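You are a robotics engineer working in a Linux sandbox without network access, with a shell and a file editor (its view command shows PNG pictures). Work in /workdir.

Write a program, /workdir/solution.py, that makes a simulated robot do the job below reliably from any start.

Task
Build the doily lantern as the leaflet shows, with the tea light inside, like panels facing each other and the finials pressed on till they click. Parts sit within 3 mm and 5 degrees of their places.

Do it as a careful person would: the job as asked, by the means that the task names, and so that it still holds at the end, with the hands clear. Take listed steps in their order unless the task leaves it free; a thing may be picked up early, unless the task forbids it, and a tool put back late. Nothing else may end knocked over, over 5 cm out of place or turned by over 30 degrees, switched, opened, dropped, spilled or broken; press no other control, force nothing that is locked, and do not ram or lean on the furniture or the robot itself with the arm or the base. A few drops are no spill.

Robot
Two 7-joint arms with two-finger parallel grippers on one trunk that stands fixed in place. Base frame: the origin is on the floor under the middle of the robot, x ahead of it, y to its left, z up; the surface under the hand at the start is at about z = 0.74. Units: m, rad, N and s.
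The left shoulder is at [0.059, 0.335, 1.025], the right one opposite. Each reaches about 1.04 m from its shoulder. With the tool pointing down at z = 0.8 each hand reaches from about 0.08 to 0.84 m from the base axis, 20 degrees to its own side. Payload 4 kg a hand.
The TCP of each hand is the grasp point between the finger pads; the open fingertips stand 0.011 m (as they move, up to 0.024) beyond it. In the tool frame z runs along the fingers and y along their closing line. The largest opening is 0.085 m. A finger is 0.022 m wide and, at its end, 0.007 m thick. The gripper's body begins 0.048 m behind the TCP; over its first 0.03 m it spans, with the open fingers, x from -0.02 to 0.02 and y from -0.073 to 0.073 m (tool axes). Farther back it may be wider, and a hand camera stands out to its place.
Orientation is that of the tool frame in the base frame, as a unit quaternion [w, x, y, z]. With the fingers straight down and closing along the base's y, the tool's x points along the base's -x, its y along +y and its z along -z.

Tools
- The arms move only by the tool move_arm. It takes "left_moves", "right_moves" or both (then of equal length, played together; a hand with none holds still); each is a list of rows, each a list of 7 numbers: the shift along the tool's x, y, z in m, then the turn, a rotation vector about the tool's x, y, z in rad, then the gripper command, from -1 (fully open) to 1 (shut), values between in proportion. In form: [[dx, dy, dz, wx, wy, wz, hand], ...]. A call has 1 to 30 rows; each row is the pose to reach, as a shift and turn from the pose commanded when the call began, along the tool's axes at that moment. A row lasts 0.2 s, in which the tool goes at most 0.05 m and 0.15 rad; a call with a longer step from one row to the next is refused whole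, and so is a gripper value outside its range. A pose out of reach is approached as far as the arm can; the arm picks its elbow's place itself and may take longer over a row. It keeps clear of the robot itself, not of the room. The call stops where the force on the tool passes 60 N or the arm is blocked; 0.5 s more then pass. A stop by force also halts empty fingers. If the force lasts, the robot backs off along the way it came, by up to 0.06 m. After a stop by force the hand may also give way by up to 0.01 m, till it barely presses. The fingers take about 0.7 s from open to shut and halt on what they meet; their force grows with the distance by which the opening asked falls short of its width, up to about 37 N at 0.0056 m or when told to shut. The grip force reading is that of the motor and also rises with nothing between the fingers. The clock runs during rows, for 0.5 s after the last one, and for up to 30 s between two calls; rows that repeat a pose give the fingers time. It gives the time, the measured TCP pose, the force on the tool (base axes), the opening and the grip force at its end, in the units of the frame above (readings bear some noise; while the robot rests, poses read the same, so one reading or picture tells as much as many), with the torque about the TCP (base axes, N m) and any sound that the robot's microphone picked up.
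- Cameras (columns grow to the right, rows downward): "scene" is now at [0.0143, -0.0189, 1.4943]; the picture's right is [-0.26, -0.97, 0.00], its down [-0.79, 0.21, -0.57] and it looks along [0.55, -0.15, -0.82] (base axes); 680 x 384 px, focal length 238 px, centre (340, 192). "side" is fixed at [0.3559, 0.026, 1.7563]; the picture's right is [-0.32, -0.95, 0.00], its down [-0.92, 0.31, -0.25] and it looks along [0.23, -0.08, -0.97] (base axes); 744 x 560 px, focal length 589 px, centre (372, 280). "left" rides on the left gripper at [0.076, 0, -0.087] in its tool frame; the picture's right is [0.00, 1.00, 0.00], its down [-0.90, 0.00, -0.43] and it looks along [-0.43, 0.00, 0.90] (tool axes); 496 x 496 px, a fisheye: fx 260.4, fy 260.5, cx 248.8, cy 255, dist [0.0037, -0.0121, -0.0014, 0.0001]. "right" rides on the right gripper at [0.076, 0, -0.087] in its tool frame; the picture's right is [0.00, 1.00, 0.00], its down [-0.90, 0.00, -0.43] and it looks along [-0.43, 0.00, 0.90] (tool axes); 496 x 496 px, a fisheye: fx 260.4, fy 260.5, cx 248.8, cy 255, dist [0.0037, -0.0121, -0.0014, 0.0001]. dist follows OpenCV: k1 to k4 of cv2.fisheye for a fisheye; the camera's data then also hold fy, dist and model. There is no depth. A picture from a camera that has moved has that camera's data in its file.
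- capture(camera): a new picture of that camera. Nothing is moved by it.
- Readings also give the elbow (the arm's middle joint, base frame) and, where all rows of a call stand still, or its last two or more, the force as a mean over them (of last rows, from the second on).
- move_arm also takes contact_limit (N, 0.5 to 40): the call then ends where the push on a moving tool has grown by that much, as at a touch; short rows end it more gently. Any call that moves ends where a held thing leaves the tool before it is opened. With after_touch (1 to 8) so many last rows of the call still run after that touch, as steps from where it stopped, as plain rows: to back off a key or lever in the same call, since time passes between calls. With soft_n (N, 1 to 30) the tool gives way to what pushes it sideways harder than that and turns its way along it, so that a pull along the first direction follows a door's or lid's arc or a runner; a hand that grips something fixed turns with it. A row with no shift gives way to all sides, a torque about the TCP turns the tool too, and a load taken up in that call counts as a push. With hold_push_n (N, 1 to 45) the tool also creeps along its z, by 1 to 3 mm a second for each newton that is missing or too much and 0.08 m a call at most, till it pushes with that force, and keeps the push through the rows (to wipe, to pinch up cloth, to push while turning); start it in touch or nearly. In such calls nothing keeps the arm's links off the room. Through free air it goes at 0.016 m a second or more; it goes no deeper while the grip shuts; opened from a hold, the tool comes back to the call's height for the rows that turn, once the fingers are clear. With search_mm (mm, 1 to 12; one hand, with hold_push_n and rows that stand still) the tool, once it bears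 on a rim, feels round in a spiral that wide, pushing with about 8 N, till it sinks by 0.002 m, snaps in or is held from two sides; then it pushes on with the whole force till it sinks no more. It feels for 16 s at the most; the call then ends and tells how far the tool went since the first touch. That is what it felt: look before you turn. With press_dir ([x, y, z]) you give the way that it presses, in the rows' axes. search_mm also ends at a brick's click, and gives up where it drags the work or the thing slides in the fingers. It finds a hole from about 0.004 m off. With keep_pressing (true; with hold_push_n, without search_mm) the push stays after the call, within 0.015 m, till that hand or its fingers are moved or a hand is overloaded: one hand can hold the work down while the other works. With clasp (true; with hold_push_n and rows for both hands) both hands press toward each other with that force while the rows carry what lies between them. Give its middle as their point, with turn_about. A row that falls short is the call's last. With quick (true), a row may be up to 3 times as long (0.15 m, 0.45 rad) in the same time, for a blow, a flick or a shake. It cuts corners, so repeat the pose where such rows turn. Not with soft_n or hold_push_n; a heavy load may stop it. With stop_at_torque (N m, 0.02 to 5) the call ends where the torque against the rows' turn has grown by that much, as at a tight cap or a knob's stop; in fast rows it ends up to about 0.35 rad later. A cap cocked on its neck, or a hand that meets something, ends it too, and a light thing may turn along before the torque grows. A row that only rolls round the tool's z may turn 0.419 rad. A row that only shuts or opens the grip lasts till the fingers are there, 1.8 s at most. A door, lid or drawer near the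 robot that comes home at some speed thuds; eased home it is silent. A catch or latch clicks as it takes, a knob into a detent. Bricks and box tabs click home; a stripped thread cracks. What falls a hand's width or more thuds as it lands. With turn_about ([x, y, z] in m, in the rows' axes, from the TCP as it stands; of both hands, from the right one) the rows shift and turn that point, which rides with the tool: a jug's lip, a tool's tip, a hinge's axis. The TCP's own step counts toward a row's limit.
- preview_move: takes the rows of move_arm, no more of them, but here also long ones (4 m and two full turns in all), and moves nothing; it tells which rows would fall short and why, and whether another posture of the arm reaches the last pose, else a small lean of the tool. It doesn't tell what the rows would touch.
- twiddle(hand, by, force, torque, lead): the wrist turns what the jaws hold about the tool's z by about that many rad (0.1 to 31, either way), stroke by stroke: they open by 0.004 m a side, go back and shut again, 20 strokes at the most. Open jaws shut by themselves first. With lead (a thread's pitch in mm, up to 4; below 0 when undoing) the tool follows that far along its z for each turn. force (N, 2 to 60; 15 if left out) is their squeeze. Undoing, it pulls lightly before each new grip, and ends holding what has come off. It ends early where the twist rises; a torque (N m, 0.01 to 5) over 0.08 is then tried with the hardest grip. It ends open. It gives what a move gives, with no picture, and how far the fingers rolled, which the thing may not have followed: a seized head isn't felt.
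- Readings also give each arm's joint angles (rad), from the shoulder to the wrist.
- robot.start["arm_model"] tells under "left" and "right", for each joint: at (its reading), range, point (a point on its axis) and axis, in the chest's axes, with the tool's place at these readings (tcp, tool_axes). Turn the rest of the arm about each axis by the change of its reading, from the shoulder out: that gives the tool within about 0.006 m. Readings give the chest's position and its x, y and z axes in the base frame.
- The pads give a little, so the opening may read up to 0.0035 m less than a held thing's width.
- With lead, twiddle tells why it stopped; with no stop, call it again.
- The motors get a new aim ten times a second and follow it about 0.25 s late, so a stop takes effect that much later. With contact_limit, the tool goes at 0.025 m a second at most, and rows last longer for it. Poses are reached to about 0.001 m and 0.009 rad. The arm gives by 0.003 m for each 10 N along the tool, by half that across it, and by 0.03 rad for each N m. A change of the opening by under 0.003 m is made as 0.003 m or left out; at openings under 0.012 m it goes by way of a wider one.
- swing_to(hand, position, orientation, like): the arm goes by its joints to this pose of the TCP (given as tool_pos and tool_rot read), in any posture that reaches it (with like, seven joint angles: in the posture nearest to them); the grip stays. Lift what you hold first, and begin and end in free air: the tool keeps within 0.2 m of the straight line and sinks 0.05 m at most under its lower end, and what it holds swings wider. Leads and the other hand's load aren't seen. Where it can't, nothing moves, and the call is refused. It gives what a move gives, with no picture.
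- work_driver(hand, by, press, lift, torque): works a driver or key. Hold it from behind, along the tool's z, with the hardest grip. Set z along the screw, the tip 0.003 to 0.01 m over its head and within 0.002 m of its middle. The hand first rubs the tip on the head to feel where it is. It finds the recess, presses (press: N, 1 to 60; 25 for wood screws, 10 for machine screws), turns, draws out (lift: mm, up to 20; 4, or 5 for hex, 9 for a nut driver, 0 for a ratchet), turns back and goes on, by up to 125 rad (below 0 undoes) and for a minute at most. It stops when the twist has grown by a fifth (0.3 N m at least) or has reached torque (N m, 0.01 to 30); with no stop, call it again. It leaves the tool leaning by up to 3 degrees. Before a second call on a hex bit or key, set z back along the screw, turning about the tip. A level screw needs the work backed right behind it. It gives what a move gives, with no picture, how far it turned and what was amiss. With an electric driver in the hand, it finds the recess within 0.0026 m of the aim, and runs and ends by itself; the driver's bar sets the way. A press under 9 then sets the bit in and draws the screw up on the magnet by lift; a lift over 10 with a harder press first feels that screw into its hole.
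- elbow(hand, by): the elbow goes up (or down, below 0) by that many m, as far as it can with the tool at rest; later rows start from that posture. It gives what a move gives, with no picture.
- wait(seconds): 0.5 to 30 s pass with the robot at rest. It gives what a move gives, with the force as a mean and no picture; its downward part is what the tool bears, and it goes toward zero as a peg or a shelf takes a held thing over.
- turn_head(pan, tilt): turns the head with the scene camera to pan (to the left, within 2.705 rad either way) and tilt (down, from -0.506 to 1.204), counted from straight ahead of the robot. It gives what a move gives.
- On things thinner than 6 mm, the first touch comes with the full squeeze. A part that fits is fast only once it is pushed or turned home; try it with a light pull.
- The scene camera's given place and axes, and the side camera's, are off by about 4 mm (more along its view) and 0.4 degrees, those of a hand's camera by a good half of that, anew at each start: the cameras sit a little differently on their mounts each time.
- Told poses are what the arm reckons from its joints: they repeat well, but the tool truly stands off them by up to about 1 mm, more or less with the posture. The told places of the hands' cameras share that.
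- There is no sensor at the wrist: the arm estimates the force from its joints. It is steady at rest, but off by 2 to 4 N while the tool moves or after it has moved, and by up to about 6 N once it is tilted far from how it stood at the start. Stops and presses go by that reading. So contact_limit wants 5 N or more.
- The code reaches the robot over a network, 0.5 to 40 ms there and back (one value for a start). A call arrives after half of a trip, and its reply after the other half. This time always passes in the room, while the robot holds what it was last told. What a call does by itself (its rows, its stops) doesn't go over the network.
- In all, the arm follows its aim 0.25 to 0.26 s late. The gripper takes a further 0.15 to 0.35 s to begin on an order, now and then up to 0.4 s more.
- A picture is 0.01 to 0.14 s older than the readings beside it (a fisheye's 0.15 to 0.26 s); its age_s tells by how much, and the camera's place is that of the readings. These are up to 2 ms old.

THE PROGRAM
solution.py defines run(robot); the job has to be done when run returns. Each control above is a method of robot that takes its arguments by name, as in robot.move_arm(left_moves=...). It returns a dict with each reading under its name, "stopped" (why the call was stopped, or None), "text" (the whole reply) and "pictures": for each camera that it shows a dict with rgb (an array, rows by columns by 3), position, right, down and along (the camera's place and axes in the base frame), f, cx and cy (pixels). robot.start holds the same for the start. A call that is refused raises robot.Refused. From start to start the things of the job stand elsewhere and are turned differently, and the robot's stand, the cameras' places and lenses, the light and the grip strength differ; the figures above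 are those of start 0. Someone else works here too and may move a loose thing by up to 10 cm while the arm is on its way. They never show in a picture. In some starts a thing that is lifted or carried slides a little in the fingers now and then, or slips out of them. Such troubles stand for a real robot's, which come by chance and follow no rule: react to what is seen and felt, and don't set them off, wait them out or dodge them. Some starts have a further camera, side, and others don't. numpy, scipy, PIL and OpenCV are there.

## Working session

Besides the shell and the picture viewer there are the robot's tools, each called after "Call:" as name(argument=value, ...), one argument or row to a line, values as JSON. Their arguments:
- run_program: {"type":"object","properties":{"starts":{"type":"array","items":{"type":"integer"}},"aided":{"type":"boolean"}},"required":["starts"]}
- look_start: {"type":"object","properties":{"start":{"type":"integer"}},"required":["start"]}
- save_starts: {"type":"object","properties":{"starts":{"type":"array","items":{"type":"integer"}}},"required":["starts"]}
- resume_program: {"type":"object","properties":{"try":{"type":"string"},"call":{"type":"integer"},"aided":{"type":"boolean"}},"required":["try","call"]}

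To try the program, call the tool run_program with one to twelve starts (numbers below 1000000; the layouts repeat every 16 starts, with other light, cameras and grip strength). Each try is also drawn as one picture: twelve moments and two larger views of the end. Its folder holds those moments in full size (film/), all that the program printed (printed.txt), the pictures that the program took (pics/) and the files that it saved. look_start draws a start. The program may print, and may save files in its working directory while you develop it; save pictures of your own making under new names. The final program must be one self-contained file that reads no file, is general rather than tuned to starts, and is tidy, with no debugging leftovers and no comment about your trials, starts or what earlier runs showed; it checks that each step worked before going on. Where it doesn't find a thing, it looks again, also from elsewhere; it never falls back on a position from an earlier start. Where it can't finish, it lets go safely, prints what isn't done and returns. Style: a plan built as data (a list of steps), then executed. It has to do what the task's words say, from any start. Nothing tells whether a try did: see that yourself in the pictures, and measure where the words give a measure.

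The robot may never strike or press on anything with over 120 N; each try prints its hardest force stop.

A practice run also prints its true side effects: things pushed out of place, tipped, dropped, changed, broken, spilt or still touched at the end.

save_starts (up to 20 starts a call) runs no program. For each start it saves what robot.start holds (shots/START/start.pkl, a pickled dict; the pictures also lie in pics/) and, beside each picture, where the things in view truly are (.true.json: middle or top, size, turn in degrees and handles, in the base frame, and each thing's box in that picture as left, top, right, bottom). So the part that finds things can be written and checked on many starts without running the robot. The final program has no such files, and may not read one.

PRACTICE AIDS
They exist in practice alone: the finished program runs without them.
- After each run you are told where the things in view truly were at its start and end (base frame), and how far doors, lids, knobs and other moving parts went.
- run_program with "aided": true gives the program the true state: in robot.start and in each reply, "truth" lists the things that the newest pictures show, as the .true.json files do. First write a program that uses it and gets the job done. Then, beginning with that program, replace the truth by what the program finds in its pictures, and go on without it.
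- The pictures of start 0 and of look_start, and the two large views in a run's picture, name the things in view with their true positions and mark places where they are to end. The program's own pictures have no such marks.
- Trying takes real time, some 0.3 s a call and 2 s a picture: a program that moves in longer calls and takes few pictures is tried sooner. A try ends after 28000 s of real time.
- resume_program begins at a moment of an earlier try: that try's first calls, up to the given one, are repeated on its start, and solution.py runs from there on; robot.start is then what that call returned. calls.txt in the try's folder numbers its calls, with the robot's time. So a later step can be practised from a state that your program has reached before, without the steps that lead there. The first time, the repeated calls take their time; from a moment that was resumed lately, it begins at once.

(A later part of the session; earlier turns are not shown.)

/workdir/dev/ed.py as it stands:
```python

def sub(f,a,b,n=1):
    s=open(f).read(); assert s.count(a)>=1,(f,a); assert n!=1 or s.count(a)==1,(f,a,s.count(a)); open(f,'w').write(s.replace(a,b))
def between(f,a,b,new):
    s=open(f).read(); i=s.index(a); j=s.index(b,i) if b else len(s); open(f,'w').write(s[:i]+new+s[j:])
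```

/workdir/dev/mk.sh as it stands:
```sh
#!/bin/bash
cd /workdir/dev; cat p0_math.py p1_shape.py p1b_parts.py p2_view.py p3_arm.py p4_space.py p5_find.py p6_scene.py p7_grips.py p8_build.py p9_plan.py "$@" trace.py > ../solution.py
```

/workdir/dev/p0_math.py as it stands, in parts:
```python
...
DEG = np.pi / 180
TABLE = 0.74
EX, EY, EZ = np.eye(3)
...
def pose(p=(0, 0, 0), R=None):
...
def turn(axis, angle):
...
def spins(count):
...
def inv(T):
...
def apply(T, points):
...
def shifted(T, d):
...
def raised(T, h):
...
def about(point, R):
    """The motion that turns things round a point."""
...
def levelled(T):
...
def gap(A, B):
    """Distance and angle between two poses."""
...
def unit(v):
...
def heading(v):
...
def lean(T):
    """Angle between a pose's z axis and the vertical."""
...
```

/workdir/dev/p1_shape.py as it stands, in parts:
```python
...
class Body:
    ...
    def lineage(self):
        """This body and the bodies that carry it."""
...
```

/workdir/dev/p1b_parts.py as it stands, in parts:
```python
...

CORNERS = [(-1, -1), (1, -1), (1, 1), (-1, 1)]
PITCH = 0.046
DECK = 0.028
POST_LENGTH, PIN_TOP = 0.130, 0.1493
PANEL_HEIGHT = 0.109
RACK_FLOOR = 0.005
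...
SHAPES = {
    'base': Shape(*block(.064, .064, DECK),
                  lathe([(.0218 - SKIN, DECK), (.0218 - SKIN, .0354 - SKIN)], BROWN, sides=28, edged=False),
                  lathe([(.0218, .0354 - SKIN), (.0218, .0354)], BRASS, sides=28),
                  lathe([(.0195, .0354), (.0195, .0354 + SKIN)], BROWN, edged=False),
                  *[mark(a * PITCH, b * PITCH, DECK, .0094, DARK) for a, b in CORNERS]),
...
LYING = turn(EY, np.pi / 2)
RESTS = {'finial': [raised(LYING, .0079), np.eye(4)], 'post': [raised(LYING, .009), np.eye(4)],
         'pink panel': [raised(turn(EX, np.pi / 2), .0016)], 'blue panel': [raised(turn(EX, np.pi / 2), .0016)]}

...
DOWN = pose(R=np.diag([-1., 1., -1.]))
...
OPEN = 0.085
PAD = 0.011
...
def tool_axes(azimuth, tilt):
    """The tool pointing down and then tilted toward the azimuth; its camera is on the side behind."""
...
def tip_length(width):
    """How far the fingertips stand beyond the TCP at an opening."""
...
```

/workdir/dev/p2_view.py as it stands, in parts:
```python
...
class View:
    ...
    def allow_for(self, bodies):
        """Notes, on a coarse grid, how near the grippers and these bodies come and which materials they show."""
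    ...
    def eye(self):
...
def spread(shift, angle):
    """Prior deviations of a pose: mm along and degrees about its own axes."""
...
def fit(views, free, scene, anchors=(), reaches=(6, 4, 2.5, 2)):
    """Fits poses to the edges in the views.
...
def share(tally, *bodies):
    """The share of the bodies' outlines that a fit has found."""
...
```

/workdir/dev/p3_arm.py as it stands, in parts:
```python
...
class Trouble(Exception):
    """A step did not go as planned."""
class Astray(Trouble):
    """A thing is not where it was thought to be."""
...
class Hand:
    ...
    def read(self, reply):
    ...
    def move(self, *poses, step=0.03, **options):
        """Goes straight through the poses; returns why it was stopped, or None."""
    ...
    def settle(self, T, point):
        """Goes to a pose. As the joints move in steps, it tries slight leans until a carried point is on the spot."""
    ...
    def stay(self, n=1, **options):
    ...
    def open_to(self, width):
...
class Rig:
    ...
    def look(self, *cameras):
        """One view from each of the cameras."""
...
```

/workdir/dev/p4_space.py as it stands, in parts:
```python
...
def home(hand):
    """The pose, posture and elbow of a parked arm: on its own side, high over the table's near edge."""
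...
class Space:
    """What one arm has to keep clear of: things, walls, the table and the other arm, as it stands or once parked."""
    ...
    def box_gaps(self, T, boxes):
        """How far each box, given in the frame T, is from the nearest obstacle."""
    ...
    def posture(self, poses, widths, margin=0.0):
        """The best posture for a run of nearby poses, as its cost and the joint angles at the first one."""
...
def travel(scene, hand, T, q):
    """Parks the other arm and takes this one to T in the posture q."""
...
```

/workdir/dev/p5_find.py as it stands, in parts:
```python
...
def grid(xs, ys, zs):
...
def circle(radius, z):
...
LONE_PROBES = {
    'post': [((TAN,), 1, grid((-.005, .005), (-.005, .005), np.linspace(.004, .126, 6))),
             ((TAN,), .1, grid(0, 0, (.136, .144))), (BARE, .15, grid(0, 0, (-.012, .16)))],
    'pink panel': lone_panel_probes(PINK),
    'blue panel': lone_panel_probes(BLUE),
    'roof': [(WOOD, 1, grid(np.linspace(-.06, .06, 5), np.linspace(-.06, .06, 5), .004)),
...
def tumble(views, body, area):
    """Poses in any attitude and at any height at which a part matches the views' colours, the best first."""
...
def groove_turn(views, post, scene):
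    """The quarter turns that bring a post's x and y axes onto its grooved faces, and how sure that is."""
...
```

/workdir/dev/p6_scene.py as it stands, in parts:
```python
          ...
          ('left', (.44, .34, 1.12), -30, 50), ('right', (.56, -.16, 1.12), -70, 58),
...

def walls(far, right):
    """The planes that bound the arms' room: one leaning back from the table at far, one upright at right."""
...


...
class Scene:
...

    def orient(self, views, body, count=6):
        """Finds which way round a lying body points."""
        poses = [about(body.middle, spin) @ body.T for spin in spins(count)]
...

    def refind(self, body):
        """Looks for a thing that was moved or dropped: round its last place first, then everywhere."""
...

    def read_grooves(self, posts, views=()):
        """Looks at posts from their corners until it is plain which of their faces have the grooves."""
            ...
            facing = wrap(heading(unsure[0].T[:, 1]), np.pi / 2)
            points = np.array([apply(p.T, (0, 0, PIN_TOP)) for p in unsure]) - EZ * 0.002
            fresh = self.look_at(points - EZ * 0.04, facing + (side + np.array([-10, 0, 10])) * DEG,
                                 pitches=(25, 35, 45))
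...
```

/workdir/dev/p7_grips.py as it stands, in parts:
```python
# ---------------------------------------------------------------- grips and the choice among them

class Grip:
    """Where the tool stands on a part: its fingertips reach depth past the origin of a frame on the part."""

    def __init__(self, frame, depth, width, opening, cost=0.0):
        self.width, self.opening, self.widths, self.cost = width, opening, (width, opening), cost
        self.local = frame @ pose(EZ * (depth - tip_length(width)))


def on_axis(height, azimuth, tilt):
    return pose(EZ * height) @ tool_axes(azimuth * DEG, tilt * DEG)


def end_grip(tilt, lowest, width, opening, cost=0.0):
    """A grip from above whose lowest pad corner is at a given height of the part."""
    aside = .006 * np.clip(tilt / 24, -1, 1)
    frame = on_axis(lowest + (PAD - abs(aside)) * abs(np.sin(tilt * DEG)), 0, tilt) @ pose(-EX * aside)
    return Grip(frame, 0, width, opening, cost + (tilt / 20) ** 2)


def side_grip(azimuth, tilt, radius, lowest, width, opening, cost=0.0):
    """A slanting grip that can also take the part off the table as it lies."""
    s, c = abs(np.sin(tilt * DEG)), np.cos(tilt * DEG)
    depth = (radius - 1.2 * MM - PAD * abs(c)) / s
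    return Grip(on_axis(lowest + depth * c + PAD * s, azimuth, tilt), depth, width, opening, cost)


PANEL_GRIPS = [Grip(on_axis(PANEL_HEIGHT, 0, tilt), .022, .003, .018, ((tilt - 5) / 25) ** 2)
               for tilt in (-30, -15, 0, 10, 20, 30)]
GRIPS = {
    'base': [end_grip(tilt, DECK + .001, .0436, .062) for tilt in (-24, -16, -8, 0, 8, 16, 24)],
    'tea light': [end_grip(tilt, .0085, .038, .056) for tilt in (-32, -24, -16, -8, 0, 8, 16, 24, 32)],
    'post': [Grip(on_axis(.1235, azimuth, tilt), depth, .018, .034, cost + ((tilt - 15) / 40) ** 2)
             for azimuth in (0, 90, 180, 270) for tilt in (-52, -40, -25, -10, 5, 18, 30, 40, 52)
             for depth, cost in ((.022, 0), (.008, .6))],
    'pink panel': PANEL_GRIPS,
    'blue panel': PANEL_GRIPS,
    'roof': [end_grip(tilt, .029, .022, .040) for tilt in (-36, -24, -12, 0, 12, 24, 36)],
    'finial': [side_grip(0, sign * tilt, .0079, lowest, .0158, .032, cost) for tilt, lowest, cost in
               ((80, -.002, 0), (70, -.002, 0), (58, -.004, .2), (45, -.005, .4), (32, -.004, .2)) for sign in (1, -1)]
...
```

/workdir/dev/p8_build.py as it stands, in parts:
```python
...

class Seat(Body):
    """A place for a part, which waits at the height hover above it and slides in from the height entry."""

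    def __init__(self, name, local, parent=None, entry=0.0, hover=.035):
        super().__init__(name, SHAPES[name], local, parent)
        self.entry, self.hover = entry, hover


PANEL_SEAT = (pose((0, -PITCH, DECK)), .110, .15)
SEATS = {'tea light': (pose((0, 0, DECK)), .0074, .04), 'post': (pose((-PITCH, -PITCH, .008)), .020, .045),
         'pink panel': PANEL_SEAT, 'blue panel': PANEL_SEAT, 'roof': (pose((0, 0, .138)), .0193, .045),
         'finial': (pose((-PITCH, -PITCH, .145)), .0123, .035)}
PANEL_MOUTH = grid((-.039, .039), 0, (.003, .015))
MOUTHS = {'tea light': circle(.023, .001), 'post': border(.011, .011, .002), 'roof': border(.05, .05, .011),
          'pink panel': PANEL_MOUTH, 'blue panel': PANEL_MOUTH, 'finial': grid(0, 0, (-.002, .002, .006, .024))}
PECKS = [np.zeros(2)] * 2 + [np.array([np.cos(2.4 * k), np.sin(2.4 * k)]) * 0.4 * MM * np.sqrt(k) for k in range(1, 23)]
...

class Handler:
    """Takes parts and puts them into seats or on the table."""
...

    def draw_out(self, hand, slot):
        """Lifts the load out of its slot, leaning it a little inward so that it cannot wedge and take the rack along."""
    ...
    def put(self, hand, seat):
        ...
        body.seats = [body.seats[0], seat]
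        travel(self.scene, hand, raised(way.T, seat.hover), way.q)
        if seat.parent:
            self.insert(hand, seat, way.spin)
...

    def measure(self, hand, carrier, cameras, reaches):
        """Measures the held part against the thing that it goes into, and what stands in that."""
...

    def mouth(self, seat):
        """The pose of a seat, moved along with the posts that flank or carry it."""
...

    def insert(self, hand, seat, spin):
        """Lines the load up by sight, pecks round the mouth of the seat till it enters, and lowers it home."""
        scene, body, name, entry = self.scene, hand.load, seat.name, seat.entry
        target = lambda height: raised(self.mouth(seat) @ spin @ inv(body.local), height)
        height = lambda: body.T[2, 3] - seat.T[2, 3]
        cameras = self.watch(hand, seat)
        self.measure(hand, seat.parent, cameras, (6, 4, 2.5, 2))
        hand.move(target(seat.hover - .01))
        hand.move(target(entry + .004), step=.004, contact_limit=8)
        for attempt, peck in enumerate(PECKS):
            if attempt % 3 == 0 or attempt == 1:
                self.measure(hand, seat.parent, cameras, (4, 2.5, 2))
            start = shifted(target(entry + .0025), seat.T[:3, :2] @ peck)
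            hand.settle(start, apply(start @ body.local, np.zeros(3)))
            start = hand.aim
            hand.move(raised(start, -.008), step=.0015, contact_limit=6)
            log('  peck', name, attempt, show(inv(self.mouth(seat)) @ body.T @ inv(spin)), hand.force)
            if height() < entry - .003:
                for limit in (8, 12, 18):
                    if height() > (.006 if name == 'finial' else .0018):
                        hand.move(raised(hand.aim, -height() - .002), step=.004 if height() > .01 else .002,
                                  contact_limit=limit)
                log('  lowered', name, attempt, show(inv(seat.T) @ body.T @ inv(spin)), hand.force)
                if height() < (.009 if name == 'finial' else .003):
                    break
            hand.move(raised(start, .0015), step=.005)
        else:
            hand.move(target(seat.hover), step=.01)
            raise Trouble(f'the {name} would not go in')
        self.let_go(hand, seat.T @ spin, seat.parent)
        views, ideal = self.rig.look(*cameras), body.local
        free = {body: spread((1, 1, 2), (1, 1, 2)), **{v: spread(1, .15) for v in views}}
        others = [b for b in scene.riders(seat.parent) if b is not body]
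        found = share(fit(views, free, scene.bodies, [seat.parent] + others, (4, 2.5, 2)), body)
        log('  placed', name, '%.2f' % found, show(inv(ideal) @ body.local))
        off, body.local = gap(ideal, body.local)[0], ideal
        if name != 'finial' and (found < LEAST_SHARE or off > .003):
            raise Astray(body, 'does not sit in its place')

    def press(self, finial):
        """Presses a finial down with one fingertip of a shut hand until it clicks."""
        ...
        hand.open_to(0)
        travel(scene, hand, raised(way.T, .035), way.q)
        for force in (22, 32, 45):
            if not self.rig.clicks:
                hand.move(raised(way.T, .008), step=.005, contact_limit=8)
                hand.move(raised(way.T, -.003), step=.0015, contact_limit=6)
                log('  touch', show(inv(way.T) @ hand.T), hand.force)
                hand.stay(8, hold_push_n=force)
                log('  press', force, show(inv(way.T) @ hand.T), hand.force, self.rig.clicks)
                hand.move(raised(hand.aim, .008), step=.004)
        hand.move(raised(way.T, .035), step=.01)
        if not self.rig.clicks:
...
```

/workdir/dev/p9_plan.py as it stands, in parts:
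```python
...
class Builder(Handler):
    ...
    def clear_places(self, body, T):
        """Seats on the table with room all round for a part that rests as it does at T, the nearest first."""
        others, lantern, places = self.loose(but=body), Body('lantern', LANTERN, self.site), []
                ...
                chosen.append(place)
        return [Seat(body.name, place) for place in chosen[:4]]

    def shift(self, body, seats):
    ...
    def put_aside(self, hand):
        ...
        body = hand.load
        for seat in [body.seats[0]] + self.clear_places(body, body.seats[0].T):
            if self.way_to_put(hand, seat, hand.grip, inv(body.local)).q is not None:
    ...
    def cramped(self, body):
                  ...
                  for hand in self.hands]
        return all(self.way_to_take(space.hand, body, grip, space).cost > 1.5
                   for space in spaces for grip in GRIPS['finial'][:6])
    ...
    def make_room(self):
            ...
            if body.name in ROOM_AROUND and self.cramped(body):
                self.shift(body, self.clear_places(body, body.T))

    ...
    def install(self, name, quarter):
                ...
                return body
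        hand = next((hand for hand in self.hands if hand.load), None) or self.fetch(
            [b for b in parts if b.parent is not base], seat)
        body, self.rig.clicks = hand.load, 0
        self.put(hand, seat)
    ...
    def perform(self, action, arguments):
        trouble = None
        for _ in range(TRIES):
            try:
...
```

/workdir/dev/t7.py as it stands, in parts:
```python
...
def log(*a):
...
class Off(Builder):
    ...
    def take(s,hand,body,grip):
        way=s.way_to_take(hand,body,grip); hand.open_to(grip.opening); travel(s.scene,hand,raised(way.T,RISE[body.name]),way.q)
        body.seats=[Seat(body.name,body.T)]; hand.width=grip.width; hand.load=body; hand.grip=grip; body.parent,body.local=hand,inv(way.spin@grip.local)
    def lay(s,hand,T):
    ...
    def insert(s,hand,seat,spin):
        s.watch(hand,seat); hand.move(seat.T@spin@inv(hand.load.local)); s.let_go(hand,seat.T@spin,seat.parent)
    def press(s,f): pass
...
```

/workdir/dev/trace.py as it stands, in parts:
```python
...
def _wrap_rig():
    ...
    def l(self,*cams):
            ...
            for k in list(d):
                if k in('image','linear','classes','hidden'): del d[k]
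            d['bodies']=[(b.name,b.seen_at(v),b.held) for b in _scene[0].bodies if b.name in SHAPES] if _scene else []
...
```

```bash
cd /workdir/dev; python - <<'EOF'
exec(open('ed.py').read())
sub('trace.py',"'classes','hidden')","'classes','nearest','known')")
# --- scene
sub('p6_scene.py','''def walls(far, right):''','''def laid_flat(shape, T):
    """The pose on the table with a level face that is nearest to T."""
    k = np.abs(T[2, :3]).argmax()
    axis = T[:3, k] * np.sign(T[2, k])
    T = about(apply(T, shape.middle), turn(unit(np.cross(axis, EZ)), np.arccos(min(axis[2], 1)))) @ T
    return raised(T, TABLE - apply(T, shape.corners)[:, 2].min())


def lookalikes(body):
    """The poses that colours alone can hardly tell from the body's."""
    middle = body.shape.middle
    if body.name == 'post':
        level = body.T @ turn(EZ, heading(body.T[2, :2]))
        return [level @ about(middle, turn(EX, flip * DEG)) @ turn(EZ, roll * DEG)
                for flip in (0, 180) for roll in (0, 30, 60)]
    if body.name == 'finial':
        return [pose(body.middle, R) @ pose(-middle) for R in [np.eye(4)] + [spin @ LYING for spin in spins(6)]]
    return [body.T]


def walls(far, right):''')
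between('p6_scene.py','    def refind(self, body):','    def read_grooves(','''    def circle_round(self, spot, radius, azimuths, distances, pitches):
        points = spot + circle(radius, .01)
        return [view for azimuth in azimuths
                for view in self.look_at(points, (azimuth + np.arange(-40, 41, 20)) * DEG, distances, pitches)]

    def refind(self, body):
        """Looks for a thing that was moved or dropped: round its last place first, then everywhere."""
        start, spot, reach = (body.local, body.parent), np.r_[body.middle[:2], TABLE], np.array([[-1], [1]])
        height = max(apply(b.T, b.shape.corners)[:, 2].max() for b in [body] + self.riders(body))
        self.lids = [lid(spot[:2] + .15 * reach, min(height, TABLE + .19))]
        views = self.circle_round(spot, .08, (0, 110, -110), (.3, .36), (55, 70))
        for area in (np.clip(spot[:2] + .22 * reach, *WORK_AREA), WORK_AREA):
            if area is WORK_AREA:
                views += self.look_around(SURVEY)
            found = self.locate(views, body, area)
            if .25 < found < .72:
                views += self.circle_round(body.middle, body.shape.radius, (55, -55), (.22, .27), (45, 60))
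                found = self.locate(views, body, body.middle[:2] + .1 * reach)
            if found > .5:
                break
            body.local, body.parent = start
        else:
            raise Trouble(f'the {body.name} was not found again')
        self.lids = []
        if body.name == 'post' and body.parent is None:
            self.read_grooves([body], views)

    def locate(self, views, body, area):
        """Tries a body in its last seats, flat on the table and in free attitudes; returns how well the best fits."""
        results = [(0, body.local, body.parent)]

        def note(found):
            log('  match %.2f' % found, body.parent and body.parent.name, show(body.T))
            results.append((found, body.local, body.parent))

        for view in views:
            view.allow_for([b for b in self.bodies if body not in b.lineage()])
        for seat in [seat for seat in body.seats if seat.parent]:
            body.put(seat.T, seat.parent)
            note(.1 + (self.find_lean(views, body) if seat.parent.name == 'panel rack'
                       else self.best_fit(views, body, [seat.T], spread(1, 1))))
        for rest in RESTS.get(body.name, [np.eye(4)]) if body.name not in ('post', *PANELS) else []:
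            body.put(raised(rest, TABLE))
            for score, T in list(itertools.islice(self.matches(views, body, area), 3)):
                body.put(T)
                note(.3 * (score - 1) + (self.orient(views, body) if lean(rest) > 1
                                         else self.best_fit(views, body, [T], level_spread(body))))
        for score, T in tumble(views, body, area)[:3] if body.name in LONE_PROBES else []:
            body.put(T)
            found = self.best_fit(views, body, lookalikes(body), spread(4, 6), (6, 4, 2.5, 2))
            if self.is_free(body, body.T):
                note(.3 * (score - 1) + found - .06)
                flat = laid_flat(body.shape, body.T)
                if abs(apply(flat, body.shape.middle)[2] - body.middle[2]) < .006:
                    body.put(flat)
                    note(.3 * (score - 1) + self.best_fit(views, body, [flat], level_spread(body)))
        found, body.local, body.parent = max(results, key=first)
        log('refound', body.name, show(body.T), '%.2f' % found)
        return found

''')
sub('p6_scene.py','''            points = np.array([apply(p.T, (0, 0, PIN_TOP)) for p in unsure]) - EZ * 0.002
            fresh = self.look_at(points - EZ * 0.04, facing''','''            points = np.array([apply(p.T, EZ * .107) for p in unsure])
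            fresh = self.look_at(points, facing''')
sub('p6_scene.py','''    def orient(self, views, body, count=6):
        """Finds which way round a lying body points."""''','''    def orient(self, views, body, count=6):
        """Finds which way round a lying finial points."""''')
sub('p1b_parts.py',"CORNERS = [","PANELS = ('pink panel', 'blue panel')\nCORNERS = [")
sub('p1b_parts.py',"""         'pink panel': [raised(turn(EX, np.pi / 2), .0016)], 'blue panel': [raised(turn(EX, np.pi / 2), .0016)]}""","""         **dict.fromkeys(PANELS, [raised(turn(EX, np.pi / 2), .0016)])}""")
open('p7_grips.py','w').write('''# ---------------------------------------------------------------- grips and the choice among them

class Grip:
    """Where the tool stands on a part: its fingertips reach depth past the origin of a frame on the part.

    A grip with spare height is made with the fingertips on the table, and lets go that far above a panel's seat.
    """

    def __init__(self, frame, depth, width, opening, cost=0.0, spare=0.0):
        self.width, self.opening, self.widths, self.cost, self.spare = width, opening, (width, opening), cost, spare
        self.local = frame @ pose(EZ * (depth - tip_length(width)))


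def on_axis(height, azimuth, tilt):
    return pose(EZ * height) @ tool_axes(azimuth * DEG, tilt * DEG)


def end_grip(tilt, lowest, width, opening, cost=0.0):
    """A grip from above whose lowest pad corner is at a given height of the part."""
    aside = .006 * np.clip(tilt / 24, -1, 1)
    frame = on_axis(lowest + (PAD - abs(aside)) * abs(np.sin(tilt * DEG)), 0, tilt) @ pose(-EX * aside)
    return Grip(frame, 0, width, opening, cost + (tilt / 20) ** 2)


def side_grips(azimuths, tilt, reach, lowest, *sizes):
    """Slanting grips that can take a part as it lies, since the pads go no more than reach past its axis."""
    s, c = np.sin(tilt * DEG), np.cos(tilt * DEG)
    depth = (reach - PAD * abs(c)) / s
    return [Grip(on_axis(lowest + depth * c + PAD * s, azimuth, sign * tilt), depth, *sizes)
            for azimuth in azimuths for sign in (1, -1)]


def post_sides(tilt, lowest, cost):
    return side_grips((0, 90, 180, 270), tilt, .0078, lowest, .018, .034, cost)


def panel_edges(tilt, lowest, cost):
    return side_grips([90], tilt, .0013, lowest, .082, OPEN, cost, .045)


def finial_sides(tilt, lowest, cost):
    return side_grips([0], tilt, .0067, lowest, .0158, .032, cost)


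GRIPS = {
    'base': [end_grip(tilt, DECK + .001, .0436, .062) for tilt in (-24, -16, -8, 0, 8, 16, 24)],
    'tea light': [end_grip(tilt, .0085, .038, .056) for tilt in (-32, -24, -16, -8, 0, 8, 16, 24, 32)],
    'post': [Grip(on_axis(.1235, azimuth, tilt), depth, .018, .034, cost + ((tilt - 15) / 40) ** 2)
             for azimuth in (0, 90, 180, 270) for tilt in (-52, -40, -25, -10, 5, 18, 30, 40, 52)
             for depth, cost in ((.022, 0), (.008, .6))]
    + post_sides(45, .085, 1.1) + post_sides(65, .09, 1.2) + post_sides(90, .095, 1.4) + post_sides(50, .05, 1.6),
    **dict.fromkeys(PANELS, [Grip(on_axis(PANEL_HEIGHT, 0, tilt), .022, .003, .018, ((tilt - 5) / 25) ** 2)
                             for tilt in (-30, -15, 0, 10, 20, 30)]
                    + panel_edges(90, .096, 1) + panel_edges(72, .085, 1.3) + panel_edges(55, .085, 1.8)),
    'roof': [end_grip(tilt, .029, .022, .040) for tilt in (-36, -24, -12, 0, 12, 24, 36)],
    'finial': finial_sides(80, -.002, 0) + finial_sides(70, -.002, 0) + finial_sides(58, -.004, .2)
    + finial_sides(45, -.005, .4) + finial_sides(32, -.004, .2)
    + [end_grip(tilt, .002, .0158, .032, .3) for tilt in (-16, 0, 16)],
}
SHIFTING_GRIPS = {
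    'post': [grip for tilt in (60, 90, 130) for lowest in (.015, .055) for grip in post_sides(tilt, lowest, 1.8)],
    **dict.fromkeys(PANELS, panel_edges(90, .045, 1) + panel_edges(90, .07, 1.2) + panel_edges(65, .05, 1.8)),
    'finial': [grip for tilt in (90, 102, 115, 130, 145) for grip in finial_sides(tilt, -.003, (tilt - 90) / 100)]
    + [Grip(pose(EZ * .011) @ turn(EX, a * DEG) @ DOWN @ pose(EX * x), .004, .022, .038, .8)
       for a in (90, -90) for x in (-.005, .005)],
}
FLIPS = spins(2) + [about(EZ * PANEL_HEIGHT / 2, turn(axis, np.pi)) for axis in (EX, EY)]
SYMMETRY = {'base': spins(4), 'roof': spins(4), 'tea light': spins(24), 'finial': spins(24), 'post': spins(1),
            **dict.fromkeys(PANELS, FLIPS)}
ROUND_HANDLED = ('base', 'roof')
RISE = {'base': .03, 'tea light': .045, 'post': .055, 'roof': .035, 'finial': .035, **dict.fromkeys(PANELS, .04)}


class Reach:
    """A way for a hand to be at a part: the tool's pose, the part's turn, and the pose and posture before that."""

    def __init__(self, cost=np.inf, T=None, spin=None, before=None, q=None):
        self.cost, self.T, self.spin, self.before, self.q = cost, T, spin, before, q


def above(tool, height):
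    """The pose from which the fingers come down square to their closing line."""
    return shifted(tool, unit(EZ - tool[2, 1] * tool[:3, 1]) * height)


def reach(space, T, hold, widths, turns, rise, approach=raised):
    """The best way to have a part at T, turned in one of the ways given, with the tool at hold on it."""
    best, slant = Reach(), .15 if len(turns) > 4 else .7
    for spin in turns:
        tool = T @ spin @ hold
        if tool[2, 2] < 0.1 and abs(tool[2, 1]) < slant:
            cost, q = space.posture([approach(tool, rise), tool], widths)
            if cost < best.cost:
                best = Reach(cost, tool, spin, approach(tool, rise), q)
    return best
''')
# --- handler
between('p8_build.py','class Seat(Body):','PANEL_SEAT =','''class Seat(Body):
    """A place for a part, which waits at the height hover above it and slides in from the height entry."""

    def __init__(self, name, local, parent=None, entry=0.0, hover=.035, turns=None):
        super().__init__(name, SHAPES[name], local, parent)
        self.entry, self.hover, self.turns = entry, hover, turns or SYMMETRY[name]


''')
between('p8_build.py','class Handler:','    def draw_out(','''def slips(body):
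    """Poses to which a held part may have slid or swung between the pads."""
    tool = body.parent.T
    closing, pads = tool[:3, 1], apply(tool, EZ * .012)
    aside = unit(np.cross(closing, EZ))
    moves = [pose(-EZ * d) for d in (-.008, .006, .012, .018)] + [pose(aside * d) for d in (-.008, .008)]
    return [move @ body.T for move in moves + [about(pads, turn(closing, a * DEG)) for a in (-12, -6, 6, 12)]]


class Handler:
    """Takes parts and puts them into seats or on the table."""

    def __init__(self, scene):
        self.scene, self.rig, self.hands = scene, scene.rig, list(scene.rig.hands.values())
        self.tried = []

    def way_to_take(self, hand, body, grip, space=None):
        """The way to a part, and the tool's pose on that part once it is held."""
        space = space or Space(self.scene, hand, [body], parked=True)
        turns = spins(24) if body.name in ROUND_HANDLED else SYMMETRY[body.name]
        way = reach(space, body.T, grip.local, grip.widths, turns, RISE[body.name], above)
        return way, way.spin @ grip.local if way.q is not None and body.name in ROUND_HANDLED else grip.local

    def way_to_put(self, hand, seat, grip, hold, space=None):
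        space, spare = space or Space(self.scene, hand, parked=True), grip.spare if seat.parent else 0
        return reach(space, raised(seat.T, spare), hold, grip.widths, seat.turns, seat.hover - spare)

    def choose(self, bodies, seat, grips, limit=np.inf):
        """The hand, part and grip with which a seat is filled most easily, or None. Tried ones count for less."""
        best, least = None, limit
        for hand in self.hands:
            spaces = {b: Space(self.scene, hand, [b], parked=True) for b in bodies}
            for grip in sorted(grips, key=lambda g: g.cost):
                cost = grip.cost + .4 * self.tried.count((hand, grip)) + .1 * [h for h, _ in self.tried].count(hand)
                if cost < least:
                    way, hold, body = min((self.way_to_take(hand, b, grip, spaces[b]) + (b,) for b in bodies),
                                          key=lambda option: option[0].cost)
                    cost += way.cost
                    if cost < least:
                        cost += self.way_to_put(hand, seat, grip, hold, spaces[body]).cost
                    if cost < least:
                        best, least = (hand, body, grip), cost
        log('choose', seat.name, best and (best[0].name, grips.index(best[2])), round(least, 2))
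        return best

    def take(self, hand, body, grip):
        scene, rise = self.scene, RISE[body.name]
        way, hold = self.way_to_take(hand, body, grip)
        self.tried.append((hand, grip))
        hand.open_to(grip.opening)
        travel(scene, hand, way.before, way.q)
        scene.confirm(self.rig.look(hand.name), body)
        tool, rack = body.T @ way.spin @ grip.local, body.parent
        if gap(tool, way.T)[1] > 12 * DEG:
            raise Trouble(f'the {body.name} lies another way round')
        hand.move(above(tool, rise - .005))
        if hand.move(tool, step=.005, contact_limit=8) and hand.T[2, 3] > tool[2, 3] + .002:
            hand.move(above(tool, rise))
            raise Astray(body.lineage()[-1], 'was in the way of the fingers')
        if grip.spare:
            hand.move(raised(tool, -.005), step=.001, contact_limit=5)
            log('  table', show(inv(tool) @ hand.T), hand.force)
        hand.open_to(max(grip.width - .006, 0))
        hand.stay(2)
        if not max(grip.width - .0035, .0012) < hand.width < grip.width + .0015:
            hand.open_to(grip.opening)
            hand.move(above(tool, rise))
            raise Astray(body.lineage()[-1], 'was missed by the grip')
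        body.seats = [Seat(body.name, levelled(body.local), rack, rack.shape.corners[:, 2].max() - RACK_FLOOR, rise)
                      if rack else Seat(body.name, laid_flat(body.shape, body.T))]
        hand.load, hand.grip, hand.held_width = body, grip, hand.width
        body.parent, body.local = hand, inv(hold)
        if rack:
            self.draw_out(hand, body.seats[0])
        else:
            hand.move(raised(tool, .02), step=.005)
        hand.move(raised(hand.aim, rise - .02), step=.015)
        for _ in range(6):
            if Space(scene, hand).box_gaps(body.T, body.shape.boxes).min() < .004:
                hand.rise(.025)

''')
sub('p8_build.py','''        travel(self.scene, hand, raised(way.T, seat.hover), way.q)
        if seat.parent:''','''        travel(self.scene, hand, way.before, way.q)
        if seat.parent:''')
between('p8_build.py','    def measure(self','    def mouth(','''    def measure(self, hand, carrier, cameras, thorough):
        """Measures the held part against the thing that it goes into, and what stands in that."""
        scene, body, riders = self.scene, hand.load, self.scene.riders(carrier)
        views, reaches = self.rig.look(*cameras), (6, 4, 2.5, 2) if thorough else (4, 2.5, 2)
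        posts = [b for b in riders if b.name == 'post' and carrier is scene.base]
        for post in posts:
            post.local = post.seats[-1].local
        free = {body: grip_spread(body), carrier: spread((2, 2, .7), (.1, .1, 1))}
        free.update({v: spread(1.2, .2) for v in views[1:]})
        free.update({p: spread((.3, .3, .1), (.15, .15, .7)) for p in posts})
        held, stood, anchors = body.local, carrier.T, [b for b in riders if b not in posts]
        tally = fit(views, free, scene.bodies, anchors, reaches)
        if share(tally, carrier, *riders) < LEAST_SHARE:
            carrier.put(stood)
            body.local = held
            raise Astray(carrier, 'is not where it was')
        if thorough:
            unmoved = body.local
            slid = scene.best_fit(views, body, slips(body), grip_spread(body, 3, 3))
            log('  slips %.2f %.2f' % (share(tally, body), slid), show(inv(unmoved) @ body.local))
            if slid > share(tally, body) + (.12 if body.name == 'finial' else .04):
                tally = fit(views, free, scene.bodies, anchors, (2.5, 2))
            else:
                body.local = unmoved
        log('  measure', body.name, '%.2f' % share(tally, body), show(inv(held) @ body.local), '| %.2f' % share(tally, carrier, *riders), show(inv(stood) @ carrier.T))

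''')
between('p8_build.py','    def insert(self','    def press(','''    def insert(self, hand, seat, spin):
        """Lines the load up by sight, pecks round the mouth of the seat till it enters, and lowers it home."""
        body, entry, floor, entered = hand.load, seat.entry, hand.grip.spare, 0
        target = lambda height: raised(self.mouth(seat) @ spin @ inv(body.local), height)
        height = lambda: body.T[2, 3] - seat.T[2, 3]
        cameras = self.watch(hand, seat)
        self.measure(hand, seat.parent, cameras, True)
        hand.move(target(seat.hover - .01))
        if hand.move(target(entry + .004), step=.004, contact_limit=8) and height() > entry + .005:
            body.put(raised(body.T, entry - height()), hand)
            hand.move(raised(hand.aim, .005), step=.005)
        for attempt, peck in enumerate(PECKS):
            if attempt % 3 == 0 or attempt == 1:
                self.measure(hand, seat.parent, cameras, attempt % 6 == 1)
            start = shifted(target(entry + .0025), seat.T[:3, :2] @ peck)
            hand.settle(start, apply(start @ body.local, np.zeros(3)))
            start = hand.aim
            hand.move(raised(start, -.008), step=.0015, contact_limit=6)
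            log('  peck', seat.name, attempt, show(inv(self.mouth(seat)) @ body.T @ inv(spin)), hand.force)
            if height() < entry - .003:
                for limit in (8, 12, 18):
                    left = height() - floor
                    if left > (.006 if seat.name == 'finial' else .0018):
                        hand.move(raised(hand.aim, -left - .002), step=.004 if left > .01 else .002, contact_limit=limit)
                log('  lowered', seat.name, attempt, show(inv(seat.T) @ body.T @ inv(spin)), hand.force)
                entered += height() < min(entry - .006, floor + .025)
                if height() < floor + (.009 if seat.name == 'finial' else .003) or entered > 1:
                    break
            hand.move(raised(start, .0015), step=.005)
        else:
            hand.move(target(seat.hover), step=.01)
            raise Trouble(f'the {seat.name} would not go in')
        self.let_go(hand, seat.T @ spin, seat.parent)
        self.check_seated(body, self.rig.look(*cameras))

    def check_seated(self, body, views):
        scene, ideal = self.scene, body.local
        free = {body: spread((1, 1, 2), (1, 1, 2)), **{v: spread(1, .15) for v in views}}
        others = [b for b in scene.riders(body.parent) if b is not body]
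        found = share(fit(views, free, scene.bodies, [body.parent] + others, (4, 2.5, 2)), body)
        log('  placed', body.name, '%.2f' % found, show(inv(ideal) @ body.local), groove_turn(views, body, scene.bodies) if body.name == 'post' else '')
        off, body.local = gap(ideal, body.local)[0], ideal
        if body.name != 'finial' and (found < LEAST_SHARE or off > .003):
            raise Astray(body, 'does not sit in its place')

''')
sub('p8_build.py','''        travel(scene, hand, raised(way.T, .035), way.q)
        for force in (22, 32, 45):
            if not self.rig.clicks:
                hand.move(raised(way.T, .008), step=.005, contact_limit=8)
                hand.move(raised(way.T, -.003), step=.0015, contact_limit=6)
                log('  touch', show(inv(way.T) @ hand.T), hand.force)
                hand.stay(8, hold_push_n=force)
                log('  press', force, show(inv(way.T) @ hand.T), hand.force, self.rig.clicks)
                hand.move(raised(hand.aim, .008), step=.004)
        hand.move(raised(way.T, .035), step=.01)''','''        travel(scene, hand, way.before, way.q)
        for force in (22, 32, 45):
            hand.move(raised(way.T, .008), step=.005, contact_limit=8)
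            touched = hand.move(raised(way.T, -.005), step=.0015, contact_limit=6)
            log('  touch', show(inv(way.T) @ hand.T), hand.force)
            if touched:
                hand.stay(8, hold_push_n=force)
                log('  press', force, show(inv(way.T) @ hand.T), hand.force, self.rig.clicks)
            hand.move(raised(hand.aim, .008), step=.004)
            if self.rig.clicks or not touched:
                break
        hand.move(way.before, step=.01)''')
sub('p8_build.py',"""         'pink panel': PANEL_SEAT, 'blue panel': PANEL_SEAT, 'roof'""","""         **dict.fromkeys(PANELS, (pose((0, -PITCH, DECK)), .110, .15)), 'roof'""")
sub('p8_build.py',"PANEL_SEAT = (pose((0, -PITCH, DECK)), .110, .15)\n","")
sub('p8_build.py',"PANEL_MOUTH = grid((-.039, .039), 0, (.003, .015))\n","")
sub('p8_build.py',"""'pink panel': PANEL_MOUTH, 'blue panel': PANEL_MOUTH, 'finial'""","""**dict.fromkeys(PANELS, grid((-.039, .039), 0, (.003, .015))), 'finial'""")
# --- plan
sub('p9_plan.py','''        return [Seat(body.name, place) for place in chosen[:4]]
''','''        return chosen[:4]

    def table_seats(self, body, T):
        """Seats on the table for a part that has lain at T. A post is stood up if possible, a panel never."""
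        flat = laid_flat(body.shape, T)
        attitudes = [(pose(np.r_[flat[:2, 3], TABLE]), spins(12))] if body.name == 'post' else []
        attitudes += [(flat, None)] if lean(flat) > 1 or body.name not in ('post', *PANELS) else []
        return [Seat(body.name, place, turns=turns) for T, turns in attitudes for place in self.clear_places(body, T)]
''')
sub('p9_plan.py','''"""Seats on the table with room''','''"""Poses on the table with room''')
sub('p9_plan.py','self.clear_places(body, body.seats[0].T)','self.table_seats(body, body.seats[0].T)')
sub('p9_plan.py','self.clear_places(body, body.T)','self.table_seats(body, body.T)',0)
sub('p9_plan.py','self.way_to_take(space.hand, body, grip, space).cost','self.way_to_take(space.hand, body, grip, space)[0].cost')
sub('p9_plan.py','''        hand = next((hand for hand in self.hands if hand.load), None) or self.fetch(
            [b for b in parts if b.parent is not base], seat)
''','''        spare = [b for b in parts if b.parent is not base]
        fallen = [b for b in spare if b.seats and b.seats[-1].parent is base]
        hand = next((hand for hand in self.hands if hand.load), None) or self.fetch(fallen or spare, seat)
''')
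sub('p9_plan.py','''        trouble = None
''','''        trouble, self.tried = None, []
''')
sub('t7.py','''        way=s.way_to_take(hand,body,grip); hand.open_to(grip.opening); travel(s.scene,hand,raised(way.T,RISE[body.name]),way.q)''','''        way,hold=s.way_to_take(hand,body,grip); hand.open_to(grip.opening); travel(s.scene,hand,way.before,way.q)''')
sub('t7.py','inv(way.spin@grip.local)','inv(hold)')
sub('t7.py','hand.move(seat.T@spin@inv(hand.load.local))','hand.move(raised(seat.T,hand.grip.spare)@spin@inv(hand.load.local))')
EOF
cat cache.py; cat t4.py | head -30
```

```text
exec(open('g2.py').read())
for s in range(int(sys.argv[1]),16,2):
    rig=Rig(FakeRobot(s)); sc=Scene(rig); vs=survey_views(s)
    for v in vs: v.mount=rig.hands[v.camera].mount
    sc.identify(vs)
    tb=true_bodies(s); print(s,max(min(norm(b.middle-t.middle) for b in sc.bodies if b.name==t.name) for t in tb).round(4),sc.walls[:,3].round(2),flush=True)
    tr=[b for b in true_bodies(s) if b.name=='post']
    for p in sc.posts:
        t=min(tr,key=lambda b:norm(b.middle-p.middle)); p.put(t.T,p.parent)
    pickle.dump(([(b.name,b.T,sc.bodies.index(b.parent) if b.parent else None) for b in sc.bodies],sc.walls),open(f'/workdir/shots/scene{s}.pkl','wb'))
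exec(open('t3.py').read().split("if __name__")[0])
class FR:
    def __init__(s,V):
        s.hands={}
        for v in V: h=s.hands.setdefault(v.camera,FH(v.camera)); h.mount=v.mount
R={};G=[]
for s in map(int,sys.argv[1:]):
    B=true_bodies(s); V=survey_views(s); t=time.time(); sc=Scene(FR(V)); DBG.clear()
    sc.identify(V); out='%2d leaf %s wall %.2f'%(s,sc.named('leaflet')[0].T[:2,3].round(3),-sc.walls[1,3])
    for b in sc.bodies:
        if b.name=='leaflet': continue
        tb=min((x for x in B if x.name==b.name),key=lambda x:norm(x.middle-b.middle)); e=(b.middle-tb.middle)*1000
        R.setdefault(b.name,[]).append(np.r_[e,norm(b.T[:3,2]-tb.T[:3,2])/DEG])
        if norm(e)>3: out+=' %s %s'%(b.name,e.round(1))
        if b.name=='finial': out+=' f%d'%round(wrap(heading(b.T[:,2])-heading(tb.T[:,2]))/DEG)
        if b.name=='post':
            DBG.clear(); k,c=groove_turn(V,b,sc.bodies); ok=abs(wrap(heading(b.T[:,0])+k*np.pi/2-heading(tb.T[:,0])))<.5; out+=' p%s%.1f'%('+' if ok else 'X',c)
            for _,k,w,c,r in DBG: G.append((round(wrap(heading(b.T[:,0])+k*np.pi/2-heading(tb.T[:,0]))/DEG/90)%4<2,w,c,r))
    print(out,'%.1fs'%(time.time()-t))
for n,e in R.items(): e=np.array(e); print(n,'mean',e.mean(0).round(2),'std',e.std(0).round(2),'max',abs(e).max(0).round(1))
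G=np.array(G)
for lo,hi in((3,5),(5,7),(7,9),(9,30)):
    m=(G[:,1]>lo)&(G[:,1]<hi); print(lo,hi,[np.percentile(G[m&(G[:,0]==g),2],[0,10,50,90,100]).round(2) for g in(0,1) if (m&(G[:,0]==g)).any()])
```

```bash
cd /workdir; ls dev; wc -l dev/p*.py; cat dev/mk.sh
```

```text
bak
cache.py
dbg.py
e1.py
e2.py
e3.py
e4.py
e5.py
e6.py
e7.py
e8.py
ed.py
eh.py
fake.py
g1.py
g2.py
lg.sh
lib0.py
mk.sh
mont.py
off.py
old_arm.py
old_parts.py
p0_math.py
p1_shape.py
p1b_parts.py
p2_view.py
p3_arm.py
p4_space.py
p5_find.py
p6_scene.py
p7_grips.py
p8_build.py
p9_plan.py
slides.py
sv.py
t1.py
t2.py
t3.py
t4.py
t5.py
t6.py
t7.py
t8.py
t9.py
trace.py
truth.py
   105 dev/p0_math.py
   133 dev/p1_shape.py
   108 dev/p1b_parts.py
   230 dev/p2_view.py
   213 dev/p3_arm.py
   207 dev/p4_space.py
   190 dev/p5_find.py
   327 dev/p6_scene.py
    95 dev/p7_grips.py
   265 dev/p8_build.py
   196 dev/p9_plan.py
  2069 total
#!/bin/bash
cd /workdir/dev; cat p0_math.py p1_shape.py p1b_parts.py p2_view.py p3_arm.py p4_space.py p5_find.py p6_scene.py p7_grips.py p8_build.py p9_plan.py "$@" trace.py > ../solution.py
```

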